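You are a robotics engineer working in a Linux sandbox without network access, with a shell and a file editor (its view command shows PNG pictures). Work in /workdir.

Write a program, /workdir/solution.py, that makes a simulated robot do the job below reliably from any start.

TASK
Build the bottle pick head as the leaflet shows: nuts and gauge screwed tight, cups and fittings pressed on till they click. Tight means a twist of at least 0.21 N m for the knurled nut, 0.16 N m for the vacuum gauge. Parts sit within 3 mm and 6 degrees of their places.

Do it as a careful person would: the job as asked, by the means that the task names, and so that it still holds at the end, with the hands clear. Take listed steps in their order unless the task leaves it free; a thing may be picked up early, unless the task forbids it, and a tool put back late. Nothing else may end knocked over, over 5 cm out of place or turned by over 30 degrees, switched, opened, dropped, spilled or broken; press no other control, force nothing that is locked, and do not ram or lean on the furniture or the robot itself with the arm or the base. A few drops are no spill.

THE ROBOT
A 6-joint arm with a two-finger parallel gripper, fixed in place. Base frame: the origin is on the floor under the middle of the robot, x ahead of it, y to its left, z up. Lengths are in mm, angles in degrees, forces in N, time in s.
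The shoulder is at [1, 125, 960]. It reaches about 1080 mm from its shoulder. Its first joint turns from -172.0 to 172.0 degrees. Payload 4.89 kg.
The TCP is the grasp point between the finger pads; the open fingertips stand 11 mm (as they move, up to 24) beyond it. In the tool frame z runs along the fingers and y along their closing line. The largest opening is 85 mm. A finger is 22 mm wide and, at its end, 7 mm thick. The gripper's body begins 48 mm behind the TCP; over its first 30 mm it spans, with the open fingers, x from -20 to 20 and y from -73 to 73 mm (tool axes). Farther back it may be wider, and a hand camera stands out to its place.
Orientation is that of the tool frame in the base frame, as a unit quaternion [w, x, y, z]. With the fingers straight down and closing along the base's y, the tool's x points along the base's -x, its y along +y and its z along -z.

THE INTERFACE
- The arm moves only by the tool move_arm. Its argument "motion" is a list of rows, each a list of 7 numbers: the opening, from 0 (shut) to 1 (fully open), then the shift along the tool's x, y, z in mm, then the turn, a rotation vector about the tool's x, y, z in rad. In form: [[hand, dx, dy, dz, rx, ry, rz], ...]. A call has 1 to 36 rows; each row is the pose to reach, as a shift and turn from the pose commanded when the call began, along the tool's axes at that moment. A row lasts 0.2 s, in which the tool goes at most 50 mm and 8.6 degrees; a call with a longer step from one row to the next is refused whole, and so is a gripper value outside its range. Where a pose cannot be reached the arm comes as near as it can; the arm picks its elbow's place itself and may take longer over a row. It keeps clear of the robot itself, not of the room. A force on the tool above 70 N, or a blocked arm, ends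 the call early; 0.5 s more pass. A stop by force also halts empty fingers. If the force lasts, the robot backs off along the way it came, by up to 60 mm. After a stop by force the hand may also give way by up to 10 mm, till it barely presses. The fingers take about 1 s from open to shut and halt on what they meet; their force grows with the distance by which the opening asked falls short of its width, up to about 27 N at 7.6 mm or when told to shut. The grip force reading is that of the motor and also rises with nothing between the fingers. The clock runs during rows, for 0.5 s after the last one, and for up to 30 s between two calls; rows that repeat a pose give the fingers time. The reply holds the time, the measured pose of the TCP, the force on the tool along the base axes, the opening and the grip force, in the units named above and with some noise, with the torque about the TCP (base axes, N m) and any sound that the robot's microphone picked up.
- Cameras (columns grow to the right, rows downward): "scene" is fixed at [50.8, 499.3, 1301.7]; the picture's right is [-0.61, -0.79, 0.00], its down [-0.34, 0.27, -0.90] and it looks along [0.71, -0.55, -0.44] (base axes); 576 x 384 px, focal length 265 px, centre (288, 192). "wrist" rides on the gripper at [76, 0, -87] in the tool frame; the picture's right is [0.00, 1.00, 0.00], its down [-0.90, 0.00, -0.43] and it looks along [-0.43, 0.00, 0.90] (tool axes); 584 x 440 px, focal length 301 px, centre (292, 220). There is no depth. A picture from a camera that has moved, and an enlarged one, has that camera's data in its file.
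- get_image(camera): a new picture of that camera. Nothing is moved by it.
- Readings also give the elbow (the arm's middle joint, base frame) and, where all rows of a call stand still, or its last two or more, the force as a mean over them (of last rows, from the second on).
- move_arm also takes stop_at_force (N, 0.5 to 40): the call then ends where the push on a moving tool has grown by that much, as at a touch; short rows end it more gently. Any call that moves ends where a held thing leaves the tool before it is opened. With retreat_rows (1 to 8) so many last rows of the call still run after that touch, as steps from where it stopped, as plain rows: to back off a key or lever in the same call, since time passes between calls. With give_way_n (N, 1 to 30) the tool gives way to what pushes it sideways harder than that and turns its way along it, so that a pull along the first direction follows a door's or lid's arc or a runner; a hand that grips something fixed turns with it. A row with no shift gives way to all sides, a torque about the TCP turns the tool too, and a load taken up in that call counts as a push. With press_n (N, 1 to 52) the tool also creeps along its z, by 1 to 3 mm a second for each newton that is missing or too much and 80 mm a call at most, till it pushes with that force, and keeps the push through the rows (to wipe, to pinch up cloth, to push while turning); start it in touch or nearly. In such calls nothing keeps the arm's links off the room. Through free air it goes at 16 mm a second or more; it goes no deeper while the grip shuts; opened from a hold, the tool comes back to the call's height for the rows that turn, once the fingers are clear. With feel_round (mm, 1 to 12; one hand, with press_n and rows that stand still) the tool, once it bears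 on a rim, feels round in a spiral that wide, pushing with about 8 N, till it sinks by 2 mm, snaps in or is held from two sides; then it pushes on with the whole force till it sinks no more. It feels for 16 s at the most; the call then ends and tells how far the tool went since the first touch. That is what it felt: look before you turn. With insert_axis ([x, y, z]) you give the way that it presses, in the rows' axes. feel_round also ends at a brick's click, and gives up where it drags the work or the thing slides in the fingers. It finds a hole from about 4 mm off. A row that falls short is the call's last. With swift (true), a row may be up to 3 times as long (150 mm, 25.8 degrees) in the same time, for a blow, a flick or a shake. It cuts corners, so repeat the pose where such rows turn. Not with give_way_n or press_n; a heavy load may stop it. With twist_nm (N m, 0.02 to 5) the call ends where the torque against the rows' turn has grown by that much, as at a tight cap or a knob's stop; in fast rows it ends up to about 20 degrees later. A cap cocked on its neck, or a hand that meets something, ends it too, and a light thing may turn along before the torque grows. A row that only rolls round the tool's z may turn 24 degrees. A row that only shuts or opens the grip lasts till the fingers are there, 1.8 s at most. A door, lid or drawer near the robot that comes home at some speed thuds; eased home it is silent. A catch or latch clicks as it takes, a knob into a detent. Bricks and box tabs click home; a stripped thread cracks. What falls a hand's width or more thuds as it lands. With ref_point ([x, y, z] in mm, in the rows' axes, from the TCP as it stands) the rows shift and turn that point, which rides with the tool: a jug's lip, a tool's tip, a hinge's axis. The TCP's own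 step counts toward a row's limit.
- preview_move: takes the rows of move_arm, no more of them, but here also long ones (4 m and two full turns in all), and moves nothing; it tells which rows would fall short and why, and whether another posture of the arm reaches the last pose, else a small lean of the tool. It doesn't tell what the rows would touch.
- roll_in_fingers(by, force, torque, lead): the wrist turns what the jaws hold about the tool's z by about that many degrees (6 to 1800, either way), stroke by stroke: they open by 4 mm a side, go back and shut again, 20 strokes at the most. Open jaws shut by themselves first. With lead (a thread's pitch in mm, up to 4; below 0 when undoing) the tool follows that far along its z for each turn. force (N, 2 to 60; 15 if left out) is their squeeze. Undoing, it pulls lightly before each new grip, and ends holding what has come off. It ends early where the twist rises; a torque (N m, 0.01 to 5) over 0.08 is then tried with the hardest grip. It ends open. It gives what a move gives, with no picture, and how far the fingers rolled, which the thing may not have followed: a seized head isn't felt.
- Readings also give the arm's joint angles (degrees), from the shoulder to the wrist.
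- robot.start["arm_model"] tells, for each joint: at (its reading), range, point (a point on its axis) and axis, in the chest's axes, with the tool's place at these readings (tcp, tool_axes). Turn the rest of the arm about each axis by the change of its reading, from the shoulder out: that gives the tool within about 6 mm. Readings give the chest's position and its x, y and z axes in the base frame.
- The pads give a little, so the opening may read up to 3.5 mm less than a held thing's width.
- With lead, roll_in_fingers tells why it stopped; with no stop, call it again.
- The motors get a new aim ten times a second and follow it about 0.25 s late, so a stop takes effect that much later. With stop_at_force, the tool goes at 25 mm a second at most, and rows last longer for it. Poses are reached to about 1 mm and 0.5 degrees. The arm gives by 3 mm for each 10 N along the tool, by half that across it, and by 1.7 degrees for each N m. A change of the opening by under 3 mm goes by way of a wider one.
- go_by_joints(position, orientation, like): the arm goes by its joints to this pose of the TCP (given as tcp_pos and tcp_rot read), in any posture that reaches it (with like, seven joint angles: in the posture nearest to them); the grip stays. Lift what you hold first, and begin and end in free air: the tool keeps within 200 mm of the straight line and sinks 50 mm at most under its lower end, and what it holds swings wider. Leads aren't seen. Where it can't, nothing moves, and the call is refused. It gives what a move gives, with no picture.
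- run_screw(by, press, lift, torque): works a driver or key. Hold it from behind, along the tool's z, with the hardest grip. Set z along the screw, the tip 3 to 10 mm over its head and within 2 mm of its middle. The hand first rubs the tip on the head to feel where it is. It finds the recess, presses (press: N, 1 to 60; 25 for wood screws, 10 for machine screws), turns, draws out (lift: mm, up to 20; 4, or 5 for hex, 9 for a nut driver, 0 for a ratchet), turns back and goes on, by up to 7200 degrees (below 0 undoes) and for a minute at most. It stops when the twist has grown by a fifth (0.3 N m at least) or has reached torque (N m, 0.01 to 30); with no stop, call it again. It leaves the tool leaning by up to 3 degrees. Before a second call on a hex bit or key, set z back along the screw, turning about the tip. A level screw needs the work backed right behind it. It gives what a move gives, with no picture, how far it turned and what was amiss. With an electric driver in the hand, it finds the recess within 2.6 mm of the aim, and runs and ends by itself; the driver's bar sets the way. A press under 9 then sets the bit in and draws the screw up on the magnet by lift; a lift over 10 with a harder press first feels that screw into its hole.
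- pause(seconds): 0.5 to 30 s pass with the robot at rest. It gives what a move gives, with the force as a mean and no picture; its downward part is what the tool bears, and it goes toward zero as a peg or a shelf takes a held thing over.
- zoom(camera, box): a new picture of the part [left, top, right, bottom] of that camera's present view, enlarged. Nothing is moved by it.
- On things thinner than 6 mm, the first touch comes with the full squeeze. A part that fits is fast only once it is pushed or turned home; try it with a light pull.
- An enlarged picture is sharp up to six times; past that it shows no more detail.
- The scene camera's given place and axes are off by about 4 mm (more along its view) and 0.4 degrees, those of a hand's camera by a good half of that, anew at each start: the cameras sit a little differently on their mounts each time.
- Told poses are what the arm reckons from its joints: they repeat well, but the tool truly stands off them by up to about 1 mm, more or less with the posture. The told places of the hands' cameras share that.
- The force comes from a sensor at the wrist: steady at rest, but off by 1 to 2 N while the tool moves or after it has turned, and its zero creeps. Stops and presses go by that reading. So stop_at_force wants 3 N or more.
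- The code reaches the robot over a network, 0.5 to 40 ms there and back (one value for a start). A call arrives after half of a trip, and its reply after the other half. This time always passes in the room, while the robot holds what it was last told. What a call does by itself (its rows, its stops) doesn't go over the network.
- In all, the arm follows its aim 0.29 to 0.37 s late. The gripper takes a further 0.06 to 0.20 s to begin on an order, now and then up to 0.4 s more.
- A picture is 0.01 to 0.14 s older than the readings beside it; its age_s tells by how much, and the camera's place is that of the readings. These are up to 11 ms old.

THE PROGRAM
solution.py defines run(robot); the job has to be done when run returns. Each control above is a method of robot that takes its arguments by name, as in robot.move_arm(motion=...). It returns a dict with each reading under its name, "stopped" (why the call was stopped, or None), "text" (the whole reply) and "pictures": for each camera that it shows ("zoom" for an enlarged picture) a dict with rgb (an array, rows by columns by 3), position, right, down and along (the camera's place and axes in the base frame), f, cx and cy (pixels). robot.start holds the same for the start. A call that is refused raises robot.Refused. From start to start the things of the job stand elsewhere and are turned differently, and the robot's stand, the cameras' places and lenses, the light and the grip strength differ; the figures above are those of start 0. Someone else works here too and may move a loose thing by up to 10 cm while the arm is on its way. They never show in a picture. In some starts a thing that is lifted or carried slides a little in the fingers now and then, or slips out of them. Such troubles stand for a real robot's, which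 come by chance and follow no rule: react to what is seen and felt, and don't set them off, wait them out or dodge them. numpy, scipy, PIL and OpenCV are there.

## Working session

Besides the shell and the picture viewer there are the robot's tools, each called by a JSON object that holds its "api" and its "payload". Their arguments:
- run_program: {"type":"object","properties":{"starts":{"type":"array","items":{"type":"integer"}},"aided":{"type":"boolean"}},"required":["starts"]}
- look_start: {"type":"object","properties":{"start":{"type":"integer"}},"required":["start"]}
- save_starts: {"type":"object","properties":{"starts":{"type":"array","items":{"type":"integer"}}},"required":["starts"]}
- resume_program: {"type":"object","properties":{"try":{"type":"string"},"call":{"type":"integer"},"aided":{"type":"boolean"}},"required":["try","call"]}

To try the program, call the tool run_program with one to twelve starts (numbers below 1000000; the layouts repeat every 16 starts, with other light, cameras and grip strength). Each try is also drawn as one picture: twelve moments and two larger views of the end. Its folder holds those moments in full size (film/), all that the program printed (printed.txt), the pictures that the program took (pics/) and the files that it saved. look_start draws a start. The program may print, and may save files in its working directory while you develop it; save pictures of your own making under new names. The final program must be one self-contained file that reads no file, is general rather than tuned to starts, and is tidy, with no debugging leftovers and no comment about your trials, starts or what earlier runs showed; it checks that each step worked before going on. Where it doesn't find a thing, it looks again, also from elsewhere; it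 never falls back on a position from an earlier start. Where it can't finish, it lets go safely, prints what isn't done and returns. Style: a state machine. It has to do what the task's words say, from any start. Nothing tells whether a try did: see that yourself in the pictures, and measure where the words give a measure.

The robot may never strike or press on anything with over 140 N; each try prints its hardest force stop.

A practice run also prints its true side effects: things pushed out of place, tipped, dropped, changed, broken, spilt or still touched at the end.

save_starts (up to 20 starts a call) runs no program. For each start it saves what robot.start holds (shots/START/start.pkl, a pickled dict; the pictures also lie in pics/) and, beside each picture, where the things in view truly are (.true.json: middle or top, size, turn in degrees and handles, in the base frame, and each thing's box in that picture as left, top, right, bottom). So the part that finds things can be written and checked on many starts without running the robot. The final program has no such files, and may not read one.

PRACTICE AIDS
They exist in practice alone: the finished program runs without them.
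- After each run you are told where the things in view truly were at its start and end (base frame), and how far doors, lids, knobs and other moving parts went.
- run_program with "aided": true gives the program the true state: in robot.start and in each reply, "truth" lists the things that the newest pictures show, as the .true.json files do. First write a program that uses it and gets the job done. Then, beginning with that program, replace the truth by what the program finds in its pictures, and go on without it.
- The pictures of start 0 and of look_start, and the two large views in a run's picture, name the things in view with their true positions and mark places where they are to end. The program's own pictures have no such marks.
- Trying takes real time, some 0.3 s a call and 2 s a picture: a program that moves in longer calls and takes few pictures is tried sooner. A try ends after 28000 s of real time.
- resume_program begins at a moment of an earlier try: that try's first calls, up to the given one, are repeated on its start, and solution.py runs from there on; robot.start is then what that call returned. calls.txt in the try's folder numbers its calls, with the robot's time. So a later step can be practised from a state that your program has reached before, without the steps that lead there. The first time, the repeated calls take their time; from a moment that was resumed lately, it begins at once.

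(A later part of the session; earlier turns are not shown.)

```bash
cd /workdir && cat src/d_bench.py src/e_plan.py
```

```text
# --------------------------------------------------------------- the bench

@dataclass(eq=False)
class Seat:
    """A place to which a part is lowered."""
    kind: object
    pose: Pose           # of the part when it is let go
    depth: float = 0.0   # how far it sinks after it could first touch
    push: float = 0.0    # the force that sets it
    clicks: bool = False
    thread: tuple = ()   # length, pitch and the twist to tighten it with
    filled: bool = False
    tight: bool = False
    tries: int = 0

    @property
    def done(self):
        return self.filled and (self.tight or not self.thread)

    @property
    def part(self):
        return Thing(self.kind, self.pose.shifted(-Z * self.thread[0]) if self.tight else self.pose)

    def holds(self, part):
        """Whether a part that was seen is on this seat, or on its way down the thread here."""
        off, lowest = part.pose.p - self.pose.p, -2.5 - (self.thread[0] if self.thread else 0)
        return norm(level(off)) < 2.5 and lowest < off[2] < 2.2 and part.tilt < 7


def leaflet_steps(frame):
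    """The seats on the manifold, in the leaflet's order."""
    def seats(kind, u, places, bottom, *how, **more):
        return [Seat(kind, frame.at(u, v, bottom + kind.height / 2), *how, **more) for v in places]

    return (seats(SLEEVE, ROW, STUD_PLACES, 0, 47.5, 5)
            + seats(SPRING, ROW, STEM_PLACES, -3.2, 4, 5)
            + seats(STEM, ROW, STEM_PLACES, -22.5, 44, 5)
            + seats(BAR, ROW, [0], 28, 42, 7)
            + seats(NUT, ROW, STUD_PLACES, 43, 4.5, 5, thread=(7, 1.25, 0.32))
            + seats(CUP, ROW, STEM_PLACES, 61, 9, 12, clicks=True)
            + seats(RED_FITTING, 0, [-PORT_SPACING / 2], -11, 11, 18, clicks=True)
            + seats(BLUE_FITTING, 0, [PORT_SPACING / 2], -11, 11, 18, clicks=True)
            + seats(GAUGE, 0, [0], -4, 4, 6, thread=(4, 1.0, 0.25)))


class Bench:
    """What is known of the things on the bench."""

    def __init__(self, frame):
        self.frame, self.seats = frame, leaflet_steps(frame)
        self.table = box(frame, (-400, 600), (-900, 900), (TABLE - 200, TABLE))
        self.furniture = {"manifold": manifold_solids(frame)}
        self.loose, self.stem_places = [], []

    @property
    def fitted(self):
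        return [seat.part for seat in self.seats if seat.filled]

    def wanted(self, kind):
        return sum(seat.kind is kind and not seat.filled for seat in self.seats)

    def missing(self, kind):
        return self.wanted(kind) - sum(thing.kind is kind for thing in self.loose)

    @property
    def complete(self):
        """Whether a part is known for each empty seat."""
        return not any(self.missing(seat.kind) > 0 for seat in self.seats)

    def solids(self, without=()):
        """The table, then everything on it but for some things."""
        things = [thing for thing in self.fitted + self.loose
                  if not any(other.kind is thing.kind and norm(other.pose.p - thing.pose.p) < 9 for other in without)]
        return sum([*self.furniture.values(), *(thing.solids for thing in things)], [self.table])

    def exposed_springs(self):
        """The filled seats of springs that no stem holds in place."""
        springs, stems = ([seat for seat in self.seats if seat.kind is kind] for kind in (SPRING, STEM))
        return [spring for spring, stem in zip(springs, stems) if spring.filled and not stem.filled]

    def grid(self, spacing):
        """Points all over the working part of the table."""
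        return self.frame.out(lattice(range(-150, 211, spacing), range(-500, 501, spacing), [TABLE]).reshape(-1, 3))

    def brink(self, points):
        """How near points are to the table's front edge, from 0 to 1."""
        return ramp(self.frame.into(points)[..., 0], -40, -180)

    def spots(self, centre, reach):
        """Points round a place on all the level surfaces on which a part may rest."""
        solids, (u, v, _), spots = self.solids(), self.frame.into(centre), []
        grid = lattice(np.arange(max(u - reach, -230), min(u + reach, 420), 4), np.arange(v - reach, v + reach, 4), [0])
        grid = level(self.frame.out(grid.reshape(-1, 3)))
        for solid in (solid for solid in solids if solid.pose.axis[2] > 0.95):
            layer = grid + (solid.pose.p[2] + solid.half[2]) * Z
            spots.append(layer[Solids([solid]).gap(layer) < 2.5])
        spots = np.vstack(spots)
        return spots[Solids(solid for solid in solids if not solid.round).gap(spots + 7 * Z) > 4]

    def furnish(self, views):
        """Finds the leaflet and the two boards in some views."""
        frame = self.frame
        for view in views:
            view.screen([self.table, *self.furniture["manifold"][:2]])
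        for foot in find_leaflet(views, frame):
            self.furniture["leaflet"] = leaflet_solids(foot)
        boards = [board for kind in (STEM_BOARD, CUP_BOARD) for board in find_plate(kind, views, frame, TABLE + 18)]
        for board in distinct(board for board in boards if board.score > SEEN):
            self.furniture[board.kind.name] = board.solids
            if board.kind is STEM_BOARD:
                self.stem_places = [board.pose.at(u, v, 40.5) for u, v, _ in STEM_BOARD.holes]

    def finds(self, views, centre, reach):
        """What may be the missing parts in some views of a place, the best first.  The bar is taken on at once."""
        for top in (TABLE + 20, TABLE + 8, TABLE + 32, 8):
            if self.missing(BAR):
                self.loose += [bar for bar in find_plate(BAR, views, self.frame, top) if bar.score > SURELY_SEEN]
        for bar in (thing for thing in self.loose if thing.kind is BAR):
            self.furniture.setdefault("rest", rest_solids(bar.pose))
        for view in views:
            view.screen(self.solids())
        stems = [refit(Thing(STEM, pose), views, (1, 1, 1, 2, 2, 2)) for pose in self.stem_places if self.missing(STEM)]
        known, spots, solids = self.fitted + self.loose, self.spots(centre, reach), Solids(self.solids())
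        finds = distinct((stem for stem in stems if stem.score > SEEN), known)
        for kind in PARTS:
            if self.missing(kind) > sum(find.kind is kind for find in finds):
                found = [Thing(kind, find.pose, merit(find, solids)) for find in find_parts(kind, views, spots, 0.6)]
                finds += distinct((find for find in found if find.score > FAINTLY_SEEN), known)[:self.missing(kind) + 3]
        return distinct(finds)

    def terrain(self, margin):
        """A function that gives, for points, the height of the highest thing within a margin round them."""
        def cells(points):
            return tuple(np.clip(self.frame.into(points)[..., :2] / 3 + [200, 300], 0, [399, 599]).astype(int).T)

        skin = np.vstack([solid.fine_skin for solid in self.solids()[1:]])
        heights = np.full((400, 600), self.frame.p[2] + TABLE, np.float32)
        np.maximum.at(heights, cells(skin), skin[:, 2].astype(np.float32))
        heights = cv2.dilate(heights, disc(margin / 3 + 1))
        return lambda points: heights[cells(points)].T


# ------------------------------------------------------------- the planner

MOST_LEAN, MOST_SLANT = 62.0, 50.0
OPENING_MARGINS = ((13, 0.0), (7, 2.0))


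@dataclass(eq=False)
class Hold:
    """How a part sits in the fingers: its pose in the tool frame, and how poor a grip that is."""
    kind: object
    pose: Pose
    cost: float = 0.0

    @property
    def slant(self):
        return angle(self.pose.axis, -Z)

    @cached_property
    def skin(self):
        return self.pose.out(self.kind.skin)

    @cached_property
    def width(self):
        return round(np.ptp(self.skin[:, 1]) if abs(self.pose.axis[1]) > 0.7 else self.kind.width)

    @cached_property
    def reach(self):
        """How far the tool backs off to be clear of the part."""
        return fingertip(self.width) - self.skin[:, 2].min() + 10


@dataclass
class Stance:
    """A pose of the tool at which it takes or leaves a part, and the opening that it has room for there."""
    pose: Pose
    hold: Hold
    cost: float
    opening: int = 0

    @property
    def before(self):
        return self.pose.at(0, 0, -self.hold.reach)

    @property
    def way(self):
        """Poses on the open fingers' way to it."""
        before = self.before
        return self.pose, self.pose.at(0, 0, -self.hold.reach / 2), before, before.shifted(25 * Z), before.shifted(60 * Z)


@dataclass
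class Shove:
    """A pose of the shut fingers beside a part, and the shift with which they push it."""
    pose: Pose
    shift: np.ndarray
    cost: float

    @property
    def before(self):
        return self.pose.at(0, 0, -40)


@lru_cache(None)
def holds_of(kind):
    """The sound ways to hold a kind of part."""
    tip = fingertip(kind.width)
    if kind is BAR:
        return [Hold(kind, Pose(vec(x, 0, tip - depth), turn(Y, slant) @ DOWN @ turn(Z, 90)),
                     0.25 * abs(x) + (8 - depth) / 2 + 0.2 * abs(slant))
                for x in (0, -12, 12, -24, 24) for depth in (8, 5, 2) for slant in (0, -15, 15)]
    zone = np.arange(*kind.zone, 0.5) - kind.height / 2
    hand, holds = Solids(gripper(round(kind.width))), []
    for slant, x, depth in itertools.product(range(-165, 181, 15), range(-12, 13, 3), (1, 2.5, 4, 5.5, 7, 10, 13, 16)):
        pose = Pose(vec(x, 0, tip - depth), turn(Y, slant) @ DOWN).at(0, 0, -zone.mean())
        line = pose.p + zone[:, None] * pose.axis
        held = 0.5 * np.sum((abs(line[:, 0]) < 10) & (line[:, 2] < tip))
        margin = np.minimum(11 - abs(line[:, 0]), tip - line[:, 2]).max()
        gaps = hand.distances(pose.out(kind.skin)).min(1) if held >= 6 and margin >= 3 else None
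        if gaps is not None and gaps.min() > -1.2 and np.sort(gaps)[2] > 3:
            cost = 0.4 * max(min(np.ptp(zone), 16) - held, 0) + 0.5 * max(9 - margin, 0) + 0.1 * abs(x)
            holds.append(Hold(kind, pose, cost + 0.05 * depth + (gaps.min() < -0.3)))
    if kind is not STEM:
        tip, radius = fingertip(kind.height), kind.width / 2
        holds.append(Hold(kind, Pose(vec(0, 0, tip - min(radius - 3, 9)), turn(Y, 90) @ turn(X, 90)), 8))
    return holds


def upright_axes(axis, across):
    """Axes with the third along an axis and the second as near to a direction as can be."""
    first = unit(np.cross(across, axis))
    return np.stack([first, np.cross(axis, first), axis], 1)


def cheapest(choices, extra):
    """The choice whose cost is least once a further cost, which takes long to work out, is added."""
    best, slack = None, 0.0
    for choice in sorted(choices, key=lambda choice: choice.cost):
        slack += 0.006 * bool(best)
        if best and choice.cost > best.cost - slack:
            break
        choice.cost += extra(choice)
        if choice.cost < (best.cost if best else np.inf):
            best = choice
    return best


def vantage(target, yaw, slope, distance, off=20):
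    """A pose from which the camera sees a target at a slope to the vertical, off the fingers' line."""
    axes = tool_axes(yaw, direction(yaw, 180 - slope + off))
    return Pose(target - distance * direction(yaw, 180 - slope) - axes @ CAMERA.p, axes)


def riders(thing, others):
    """The parts that stand on the bar or lean against it, if the thing is the bar."""
    return [other for other in others if thing.kind is BAR and Solids(thing.solids).gap(other.skin - 2 * Z).min() < 1]


class Planner:
    """Chooses poses and ways for the tool that the arm reaches without touching anything."""

    def __init__(self, arm, bench):
        self.arm, self.bench = arm, bench
        self.failed, self.everything = [], None

    def stances(self, holds, poses):
        """The tool's poses that go with some holds and some poses of the part."""
        for hold in holds:
            inverse = hold.pose.inverse
            for pose in poses:
                lean = np.degrees(np.arccos(min(1, max(-1, -pose.R[2] @ inverse.axis))))
                if lean < MOST_LEAN:
                    yield Stance(pose @ inverse, hold, hold.cost + lean / 25 + (lean / 48) ** 6)

    def room(self, stance, solids):
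        """What it costs to come to a stance and work the fingers there; sets the stance's opening."""
        pose, width, way = stance.pose, stance.hold.width, stance.way
        shut, best = solids.gripper_gap([pose], width), np.inf
        for margin, price in OPENING_MARGINS:
            if shut >= LEAST_GAP and price < best and self.arm.reaches(pose):
                gap = min(shut, solids.gripper_gap(way, width + margin))
                cost = price + 0.5 * max(ROOMY_GAP - gap, 0) ** 2
                if gap >= LEAST_GAP and cost < best:
                    best, stance.opening = cost, width + margin
        return best if best == np.inf else best + self.strain(pose, stance.before, way[-1], pose.shifted(60 * Z))

    def strain(self, *poses):
        """What it costs the arm to work at a pose and to pass through some more; a pose that has failed costs extra."""
        if (not all(map(self.arm.reaches, poses))
                or self.everything.gap([self.arm.links(pose) for pose in poses[:2]]).min() < LINK_RADIUS):
            return np.inf
        tried, joints = sum(poses[0].near(pose, 23) for pose in self.failed), self.arm.solve(poses[0])[0]
        return 6 * tried + 8 * (abs(joints[0]) > 105) + (joints[5] / 160) ** 2

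    def around(self, point, without=()):
        """The solids that the gripper could meet at a point."""
        self.everything = Solids(self.bench.solids(without))
        return self.everything.near(point + vec(0, 60, 200)[:, None] * Z, 230)

    def setting(self, hold, seat, solids=None):
        """The best stance from which to leave a held part on a seat; a lying part must have room to be raised."""
        def extra(stance):
            cost, part = self.room(stance, solids), stance.pose @ hold.pose
            if cost < np.inf and lying:
                kind, yaw = hold.kind, heading(part.axis)
                tips = Pose(part.out((np.mean(kind.zone) - kind.height / 2) * Z) + 11 * Z,
                            tool_axes(yaw, -direction(yaw, 61 if kind.reversible else 50)))
                cost += min(self.room(Stance(tips.at(0, 0, -fingertip(hold.width)), hold, 0), solids), 30)
            return cost

        yaws, lying = (0, 180) if hold.kind is BAR else range(0, 360, 15), abs(seat.pose.axis[2]) < 0.99
        poses = [Pose(seat.pose.p, turn(Z, yaw) @ seat.pose.R @ turn(Z, roll))
                 for yaw in yaws for roll in (0, 180)[:1 + lying]]
        solids = solids or self.around(seat.pose.p)
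        return cheapest(self.stances([hold], poses), extra)

    def grasp(self, thing, seats, without=()):
        """The best stance from which to take a thing to one of some seats, and that seat."""
        @lru_cache(None)
        def onward(hold):
            for rank, (seat, there) in enumerate(zip(seats, surroundings)):
                setting = self.setting(hold, seat, there)
                if setting:
                    return setting.cost - hold.cost + rank, seat
            return np.inf, None

        def extra(stance):
            cost = self.room(stance, solids)
            return cost + onward(stance.hold)[0] if cost < np.inf else cost

        solids, *surroundings = (self.around(place.pose.p, [thing, *without]) for place in (thing, *seats))
        axis = thing.pose.axis
        axes = upright_axes(axis, np.cross(Z, axis) if abs(axis[2]) < 0.99 else self.bench.frame.R[:, 1])
        axes, step = (thing.pose.R, 180) if thing.kind is BAR else (axes, 15)
        poses = [Pose(thing.pose.p, axes @ turn(Z, roll)) for roll in range(0, 360, step)]
        if thing.kind is not BAR and thing.kind.reversible:
            poses += [Pose(pose.p, pose.R @ DOWN) for pose in poses]
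        holds = [hold for hold in holds_of(thing.kind) if hold.slant < MOST_SLANT or not all(s.depth for s in seats)]
        best = cheapest(self.stances(holds, poses), extra)
        return best and (best, onward(best.hold)[1])

    def berths(self, thing, tilt):
        """Seats on free places of the table, near a thing, where it can rest at a tilt."""
        bench, kind = self.bench, thing.kind
        solids = Solids(bench.solids([thing])[1:])
        spots = bench.grid(10)
        free, radius = solids.gap(spots + 15 * Z) - kind.size, norm(level(spots - self.arm.base))
        cost = (norm(spots - thing.pose.p) + 25 * np.maximum(50 - free, 0) + 600 * bench.brink(spots)
                + 4 * np.maximum(abs(radius - 620) - 130, 0))
        axes, seats = bench.frame.R @ turn(Y, tilt), []
        for _ in range(3):
            spot = spots[cost.argmin()]
            cost[norm(spots - spot) < 80] = np.inf
            seats.append(Seat(kind, Pose(spot - (kind.skin @ axes[2]).min() * Z, axes)))
        return seats

    def errand(self, thing, seat, without=()):
        """A stance and a goal for a thing: the seat if that is easy, else a free place where it rests more upright."""
        plans = [(0, self.grasp(thing, [seat], without) if seat else None)]
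        for tilt in sorted({0, *thing.kind.rests}):
            detour = 6 + tilt / 9 + (60 if seat and tilt > thing.tilt - 20 else 0)
            if all(not plan or price + plan[0].cost > detour + 3 for price, plan in plans):
                plans.append((detour, self.grasp(thing, self.berths(thing, tilt), without)))
        return min(plans, key=lambda pair: pair[0] + pair[1][0].cost if pair[1] else np.inf)[1]

    def unloading(self, hold):
        """A pose of the tool at which a part is down on a free place, if possible as it would rest there."""
        thing = Thing(hold.kind, self.arm.aim @ hold.pose)
        berths = [berth for tilt in sorted({0, *hold.kind.rests}) for berth in self.berths(thing, tilt)]
        stance = next(filter(None, (self.setting(hold, berth) for berth in berths)), None)
        return stance.pose if stance else self.arm.aim.shifted(berths[0].pose.p - thing.pose.p)

    def slides(self, thing):
        """Level shifts that bring a thing to more room, each with its cost."""
        bottom, solids = thing.skin[:, 2].min(), Solids(self.bench.solids([thing]))
        walls = Solids(s for s in solids.solids[1:] if s.fine_skin[:, 2].max() > bottom + 10)
        foot = level(thing.pose.p) + bottom * Z
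        for way in circle(16) @ self.bench.frame.R.T:
            shifts = np.arange(12, 170, 12)[:, None] * way
            shifts = shifts[np.minimum.accumulate(solids.gap(thing.skin + shifts[:, None] + 2 * Z).min(1)) > -3.5]
            room = walls.gap(foot + shifts + 20 * Z)
            costs = (0.25 * np.maximum(55 - room, 0) + norm(shifts) / 30 + solids.gap(foot + shifts) / 4
                     + 6 * self.bench.brink(foot + shifts))
            if len(shifts) > 1:
                yield shifts[1 + costs[1:].argmin()], costs[1:].min()

    def shove(self, thing):
        """The best way to push a thing that the fingers cannot take to where there is more room, or None."""
        def extra(shove):
            way = unit(shove.shift)
            beside = (shove.pose.shifted(-back * way) for back in itertools.count(12, 4))
            shove.pose = next(q for q in beside if own.gripper_gap([q, q.at(0, 0, -20)], 0) > 2.5)
            end, before = shove.pose.shifted(shove.shift), shove.before
            legs = ([shove.pose], [before, before.at(0, 0, 20), before.shifted(40 * Z), end.at(0, 0, -40)],
                    shove.pose.steps_to(end, 15))
            if any(solids.gripper_gap(leg, 0) < LEAST_GAP for leg in legs):
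                return np.inf
            return self.strain(shove.pose, end, before)

        solids, own, shoves = self.around(thing.pose.p, [thing]), Solids(thing.solids), []
        spots = {BAR: [v * Y for v in (0, -60, 60, -125, 125)], STEM: [z * Z for z in (0, -25, 25)]}
        for (shift, cost), yaw, lean in itertools.product(self.slides(thing), (0, 90, 180, 270), (0, 22, 40)):
            for side in (0, 90, 180, 270)[:4 if lean else 1]:
                axes = tool_axes(heading(shift) + yaw, -direction(heading(shift) + side, lean))
                lowest = (gripper_skin(0, 8) @ axes[2]).min() - thing.skin[:, 2].min()
                for spot, height in itertools.product(spots.get(thing.kind, [0 * Z]), (3, 10)[:1 + (thing.kind is not BAR)]):
                    place = level(thing.pose.out(spot) - fingertip(0) * axes[:, 2]) + (height - lowest) * Z
                    shoves.append(Shove(Pose(place, axes), shift, cost + lean / 20 + height / 4 + norm(spot) / 25))
        return cheapest(shoves, extra)

    def way_out(self, stance, thing):
        """The least level shift after which a part that was taken can be lifted past any overhang."""
        def clear(shift):
            trail = [shift / 2 + 2 * Z] + [shift + height * Z for height in range(2, 60, 8)]
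            return (solids.gap([thing.skin + step for step in trail]).min() > 0
                    and solids.gripper_gap([stance.pose.shifted(step) for step in trail], stance.hold.width) > 0)

        solids = self.around(thing.pose.p, [thing])
        shifts = [np.zeros(3)] + [length * way for length in (8, 16, 28, 45) for way in circle(12)]
        return next(filter(clear, shifts), shifts[0])

    def touches(self, stance, thing):
        return Solids(thing.solids).gripper_gap(stance.way, stance.opening) < LEAST_GAP

    def within_reach(self, pose, target):
        """A pose swung about a target, toward or away from the robot, till the arm reaches it in free air."""
        terrain = self.bench.terrain(20)
        poses = (pose.turned(turn(np.cross(target - self.arm.base, Z), by), target) for by in (0, 8, -8, 16, -16, 24, -24, 32, 40))
        return next((q for q in poses if self.arm.reaches(q) and self.rise(q, gripper_skin(85, 8), terrain) < -20), self.arm.aim)

    def vantages(self, thing, count):
        """Poses near the present one that show a thing from different sides."""
        centre, terrain = thing.pose.p, self.bench.terrain(15)
        solids = Solids(s for s in self.around(centre, [thing]).solids if norm(level(s.pose.p - centre)) > 3)
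        marks, choices = thing.skin[::len(thing.skin) // 11] + 2 * Z, []
        for yaw, slope in itertools.product(range(0, 360, 30), (15, 32, 48)):
            for distance in (230, 290, 350):
                pose = vantage(centre, heading(self.bench.frame.R[:, 0]) + yaw, slope, distance)
                if self.arm.reaches(pose) and self.rise(pose, gripper_skin(85, 8), terrain) < -20:
                    sight = unit(pose.out(CAMERA.p) - centre)
                    hidden = (solids.gap(marks + np.arange(3, 130, 4)[:, None, None] * sight).min(0) < 0).mean()
                    choices.append((pose, sight, 12 * hidden + abs(slope - 32) / 16 + distance / 60))
                    break
        chosen, yaw = [], self.arm.yaw_of(self.arm.aim)
        for _ in range(min(count, len(choices))):
            costs = [cost + abs(self.arm.yaw_of(pose) - yaw) / 120
                     + sum(max(40 - angle(sight, other), 0) / 3 for _, other, _ in chosen)
                     for pose, sight, cost in choices]
            chosen.append(choices.pop(int(np.argmin(costs))))
            yaw = self.arm.yaw_of(chosen[-1][0])
        return [pose for pose, _, _ in chosen]

    def rise(self, pose, skin, terrain):
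        """How far a pose must be raised for a skin on the tool, and the arm's links, to be above the terrain."""
        underside = self.arm.links(pose)[:, None] + LINK_RADIUS * (np.vstack([0.7 * circle(9), 0.25 * circle(3)]) - Z)
        points = np.vstack([pose.out(skin), *underside])
        return (terrain(points) - points[:, 2]).max()

    def detour(self, goal, hold):
        """Places by way of which a part is carried over open table, where a fall does least harm."""
        arm, bench, ends = self.arm, self.bench, (self.arm.aim, goal)
        points = np.array([end.out(hold.pose.p) for end in ends] + [
            point for point in bench.grid(40)
            if all(arm.reaches(Pose(point + 90 * Z, tool_axes(heading(point), end.axis)), 16) for end in ends)])
        trails, table = np.linspace(points[:, None], points, 18)[1:-1], points[-1, 2]
        harm = (1 + 3 * bench.brink(trails) + ((bench.terrain(hold.kind.width / 2 + 18)(trails) - table) / 22) ** 2
                + 2 * ramp(bench.terrain(60)(trails) - table, 20, 50))
        lengths = norm(level(points[:, None] - points))
        costs = (harm.mean(0) * lengths + 40) * (lengths < 300)
        onward, places, here = dijkstra(costs, indices=1, return_predecessors=True)[1], [], 0
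        while onward[here] > 1:
            here = onward[here]
            places.append(points[here])
        return places

    def route(self, goal, skin, step, margin, floor, via=()):
        """Poses that lead to a goal by way of some places, with a margin over everything and above a floor."""
        start, bare = self.arm.aim, self.bench.terrain(margin)
        across = [start] + self.arm.sweep(goal, step, via)
        rises = [self.rise(q, skin, lambda points: np.maximum(bare(points) + margin, floor)) for q in across]
        heights = np.add(rises if via else np.maximum(rises, 0), [q.p[2] for q in across])
        heights = np.append(maximum_filter1d(heights, 3)[:-1], max(*heights[-2:], goal.p[2]))
        if not via:
            heights = np.minimum(np.maximum.accumulate(heights), np.maximum.accumulate(heights[::-1])[::-1])
        apart = abs(np.subtract.outer(*[np.arange(len(heights))] * 2))
        heights = (heights - (2 if via else 0.7) * step * apart).max(1)
        across = [Pose(vec(*q.p[:2], z), q.R) for q, z in zip(across, heights)]
        return across[:1] * 2 * bool(across[0].p[2] > start.p[2]) + across[1:] + [across[-1], goal]
```

```bash
cd /workdir && cat src/f_skills.py
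```

```text
# -------------------------------------------------------------- the skills

FAINTLY_SEEN, SEEN, SURELY_SEEN = 0.18, 0.3, 0.5
CARRY_HEIGHT = 22


class Eye:
    """Takes enlarged pictures with the wrist camera."""

    def __init__(self, robot, arm):
        self.robot, self.arm = robot, arm
        self.mount, self.grey = np.zeros(6), None
        self.lens = View(robot.get_image(camera="wrist")["pictures"]["wrist"], self.mount, None, arm.width)

    def zoom(self, middle, half, *scene):
        box_ = [int(round(v)) for v in (*(middle - half), *(middle + half))]
        picture = self.robot.zoom(camera="wrist", box=box_)["pictures"]["zoom"]
        return View(picture, self.mount, self.grey, self.arm.width, *scene)

    def overview(self):
        """Two pictures that cover the part of the view that is clear of the fingers."""
        size = self.lens.size
        return [self.zoom(size * [across, 0.29], size * 0.29) for across in (0.29, 0.71)]

    def learn_grey(self, views):
        """Takes the table's colour from some views of it."""
        self.grey = np.median([view.rgb[::8, ::8] for view in views], (0, 1, 2))
        for view in views:
            view.grey = self.grey

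    def close_up(self, point, span, screens=()):
        local, size = CAMERA.into(self.arm.pose.into(point)), self.lens.size
        half = size / 2 / np.clip(size[1] * local[2] / (self.lens.f * span), 1.2, 6)
        return self.zoom(np.clip(self.lens.pixels(local), half, size - half), half, screens, local[2])


def fineness(views, point):
    """How closely edges can be expected to match in some views."""
    return max(0.25, 0.7 / min(view.scale(point) for view in views))


def refit(thing, views, freedom, shifts=np.zeros((1, 3)), frame=np.eye(3), rank=lambda find: find.score):
    """A thing's pose drawn onto its edges in some views, starting from where it should be or beside that."""
    fit = Fit(thing.kind, views, thing.pose.p + shifts, [thing.pose.R] * len(shifts))
    tolerance = fineness(views, thing.pose.p)
    fit.refine(np.geomspace(min(3 * max(freedom[:3]), 2), tolerance, 8), freedom, frame)
    return max(fit.things(tolerance), key=rank)


class Hand:
    """Looks at parts, takes them, sets them down and tightens them."""

    def __init__(self, robot, arm, eye, bench):
        self.robot, self.arm, self.eye, self.bench = robot, arm, eye, bench
        self.planner = Planner(arm, bench)
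        self.hold = None

    def check_grip(self):
        if self.hold and self.arm.width < min(self.hold.width - 8, 7):
            kind, self.hold = self.hold.kind, None
            raise Trouble(f"the {kind.name} slipped out of the fingers")

    def move(self, *goals, **options):
        """Moves through free air, and makes sure of having arrived."""
        arm, goal = self.arm, goals[-1]
        stopped = arm.move(*goals, **options)["stopped"]
        if not stopped and arm.pose.near(goal, 12) and not arm.pose.near(goal, 3):
            stopped = arm.move(goal, step=4, stop_at_force=10)["stopped"]
        if stopped and self.hold:
            arm.grip(0)
        self.check_grip()
        if not arm.pose.near(goal, 3.5):
            raise Trouble(f"the arm did not get where it should ({stopped or 'out of reach'})")

    def travel(self, goal, floor=45):
        """Goes to a pose over everything on the bench; a part is carried low and round things where that can be."""
        arm, planner, hold, table = self.arm, self.planner, self.hold, self.bench.frame.p[2] + TABLE
        skin = gripper_skin(round(max(arm.opening, arm.width)), 8)
        skin, step = (np.vstack([skin, hold.skin]), 20) if hold else (skin, 40)
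        via = planner.detour(goal, hold) if hold and hold.kind is not BAR else ()
        route = via and planner.route(goal, skin, step, 12, table + CARRY_HEIGHT, via)
        if not route or not all(map(arm.reaches, route)):
            route = planner.route(goal, skin, step, 12, table + (CARRY_HEIGHT if hold else floor))
        self.move(*route, step=1.24 * step)

    def look_from(self, pose, floor=45):
        """Goes to a pose for a picture, which tells as much if the arm falls a little short."""
        try:
            self.travel(pose, floor)
        except Trouble:
            if self.arm.reply["stopped"] and "force" in self.arm.reply["stopped"]:
                raise

    def examine(self, thing, seated=False):
        """A thing's pose from close pictures of it, or None if it isn't there."""
        kind, centre, views, found = thing.kind, thing.pose.p, [], None
        screens = self.bench.solids([thing])
        for pose in self.planner.vantages(thing, 3):
            self.look_from(pose)
            views.append(self.eye.close_up(centre, min(2 * kind.size + 45, 260), screens))
            if len(views) < 2:
                continue
            finds = [refit(thing, views, (5, 5, 5, 12, 12, 12), np.arange(-3, 13, 3)[:, None] * Z)]
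            if not seated and kind is not BAR:
                finds += find_parts(kind, views, self.bench.spots(centre, 14), fineness(views, centre), 80)
            found = max(finds, key=lambda find, solids=Solids(screens): merit(find, solids))
            if found.score > SURELY_SEEN:
                break
        return found if found and found.score > SEEN else None

    def pick(self, thing, stance):
        arm, kind, goal = self.arm, thing.kind, stance.pose
        self.planner.failed.append(goal)
        arm.opening = stance.opening
        self.travel(stance.before)
        view = self.eye.close_up(thing.pose.p, 2 * kind.size + 35, self.bench.solids([thing]))
        if view.locate(view.eye.into(thing.skin))[2].mean() > 0.6:
            seen = refit(thing, [view], (0.4, 0.4, 0.2, 0.3, 0.3, 0.3))
            if seen.score < FAINTLY_SEEN:
                raise Trouble(f"the {kind.name} seems to have moved")
            goal = goal.shifted(seen.pose.p - thing.pose.p)
        self.move(goal.at(0, 0, 8 - stance.hold.reach), goal, step=4, stop_at_force=6)
        pose = arm.pose.inverse @ goal @ stance.hold.pose
        arm.grip(0)
        if not -4.5 < arm.width - stance.hold.width < 2.5:
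            arm.grip(stance.opening)
            raise Trouble(f"the fingers did not close on the {kind.name} as they should")
        self.hold = Hold(kind, Pose(pose.p * [1, 0, 1], stance.hold.pose.R))
        self.bench.loose.remove(thing)
        free = goal.shifted(self.planner.way_out(stance, thing))
        self.move(free.shifted(2 * Z), free.shifted(20 * Z), step=4, settle=0, stop_at_force=15)
        self.planner.failed.pop()

    def shove(self, shove):
        arm = self.arm
        self.planner.failed.append(shove.pose)
        arm.grip(0)
        self.travel(shove.before)
        self.move(shove.pose, step=4, stop_at_force=6)
        arm.move(shove.pose.shifted(shove.shift), step=4, stop_at_force=10)
        self.move(arm.aim.shifted(-4 * unit(shove.shift)), arm.aim.shifted(-4 * unit(shove.shift)).at(0, 0, -40), step=5)

    def see_hold(self):
        """Measures how the held part sits in the fingers, and tells whether it has slid."""
        def belief(find):
            return find.score * (1 - norm(find.pose.p - part.pose.p) / 100 - angle(find.pose.axis, part.pose.axis) / 130)

        kind, old = self.hold.kind, self.hold.pose
        view = self.eye.close_up(self.arm.pose.out(old.p), 2 * kind.size + 35, self.bench.solids())
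        tool, part = view.tool, Thing(kind, view.tool @ old)
        still = refit(part, [view], (0.4, 0.3, 0.15, 0.7, 2, 0.7), frame=tool.R)
        shifts = lattice(np.arange(-16, 17, 4), [0], np.arange(-8, 21, 4)).reshape(-1, 3) @ tool.R.T
        turned = (part.pose.turned(turn(tool.R[:, 1], by), tool.out([0, 0, 15])) for by in range(-36, 37, 12))
        moved = max((refit(Thing(kind, pose), [view], (3, 0.3, 3, 0.7, 8, 0.7), shifts, tool.R, belief)
                     for pose in turned), key=belief)
        across = norm(view.project(moved.skin) - view.project(still.skin)).max() / view.scale(part.pose.p)
        slid = moved.score > max((1.25 if across > 1.6 else 2) * still.score + 0.03, FAINTLY_SEEN)
        if slid or still.score > FAINTLY_SEEN:
            self.hold = Hold(kind, tool.inverse @ (moved if slid else still).pose)
        return slid

    def hover(self, seat):
        """Brings the held part to just above a seat; gives the stance at which it will sit there."""
        for _ in range(3):
            stance = self.planner.setting(self.hold, seat)
            if not stance:
                raise Trouble(f"the {seat.kind.name} sits badly in the fingers")
            self.travel(stance.pose.shifted((seat.depth + CARRY_HEIGHT) * Z))
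            if not self.see_hold():
                break
        stance.pose, stance.hold = stance.pose @ stance.hold.pose @ self.hold.pose.inverse, self.hold
        goal = stance.pose.shifted((seat.depth + 4) * Z)
        self.move(goal.shifted(10 * Z), goal, step=4, stop_at_force=5)
        if norm(level(self.arm.pose.p - goal.p)) > 0.4:
            self.move(goal.shifted(0.6 * level(goal.p - self.arm.pose.p) - Z))
        return stance

    def lower(self, seat, stance, spiral):
        """Lowers and presses the held part; tells whether it went home."""
        def short():
            self.check_grip()
            return arm.pose.p[2] - stance.pose.p[2]

        arm = self.arm
        press = dict(press_n=seat.push, feel_round=spiral, insert_axis=(-Z @ arm.aim.R).tolist())
        if seat.clicks:
            if any(arm.follow([arm.aim] * 5, **press).get("heard") and short() < 3 for _ in range(2)):
                return True
            return short() < 2 and bool(arm.move(arm.aim.shifted(4 * Z), step=0.4, stop_at_force=3)["stopped"])
        arm.move(arm.aim.shifted(-(short() + 6) * Z), step=1.7 if seat.depth > 5 else 1, settle=1, stop_at_force=3.5)
        if not seat.push:
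            return short() < 3.5
        if short() > 1.8:
            arm.follow([arm.aim] * 5, **press)
        return -3.5 < short() < 2.2 and norm(level(arm.pose.p - stance.pose.p)) < 4.5

    def put(self, seat):
        """Sets the held part on a seat and keeps hold of it; gives the stance at which it sits."""
        for spiral in (2, 3, 4):
            stance = self.hover(seat)
            if self.lower(seat, stance, spiral):
                return stance
            self.planner.failed.append(stance.pose)
            self.move(stance.pose.shifted((seat.depth + 10) * Z), step=4, stop_at_force=15)
        raise Trouble(f"the {seat.kind.name} does not go home")

    def unload(self):
        """Sets the held part down on a free place, or leaves it where it is if it sticks."""
        arm = self.arm
        stuck = arm.move(arm.aim.shifted(25 * Z), step=3, stop_at_force=12)["stopped"]
        self.check_grip()
        if not stuck:
            self.see_hold()
            self.travel(self.planner.unloading(self.hold).shifted(35 * Z))
        arm.move(arm.aim.shifted(-60 * Z), step=2, stop_at_force=4)
        self.let_go(min(arm.width + 10, FULL_OPENING), self.hold.reach)

    def let_go(self, opening, reach):
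        self.hold = None
        self.arm.grip(opening)
        self.move(self.arm.aim.at(0, 0, -reach), step=8, settle=1)

    def tighten(self, seat, part):
        """Screws down a part that sits on its thread; tells whether the twist rose as asked."""
        arm, (length, pitch, twist) = self.arm, seat.thread
        stroke = 50 if seat.kind is GAUGE else 720
        hold = min((hold for hold in holds_of(seat.kind) if hold.slant < 1), key=lambda hold: hold.cost)
        home = seat.pose.p + (hold.pose.p[2] - length) * Z
        yaws = heading(self.bench.frame.R[:, 0]) + vec(0, 180)
        yaw = min(yaws, key=lambda yaw: abs(arm.solve(Pose(home, tool_axes(yaw)))[0][5]))
        axes, left = tool_axes(yaw + min(stroke, 120) / 2), part.pose.p[2] - seat.pose.p[2] + length
        arm.opening = hold.width + 10
        self.travel(Pose(home + (left + hold.reach) * Z, axes))
        self.move(Pose(home + left * Z, axes), step=4, stop_at_force=6)
        while True:
            reply = arm.take(self.robot.roll_in_fingers(by=stroke, force=15, torque=twist, lead=pitch))
            left -= pitch * stroke / 360
            if reply["stopped"] or left < -3:
                break
            self.move(*arm.sweep(Pose(home + max(left, 0) * Z, axes), 5), settle=1)
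        self.let_go(hold.width + 10, hold.reach + 5)
        return "torque asked" in (reply["stopped"] or "")
```

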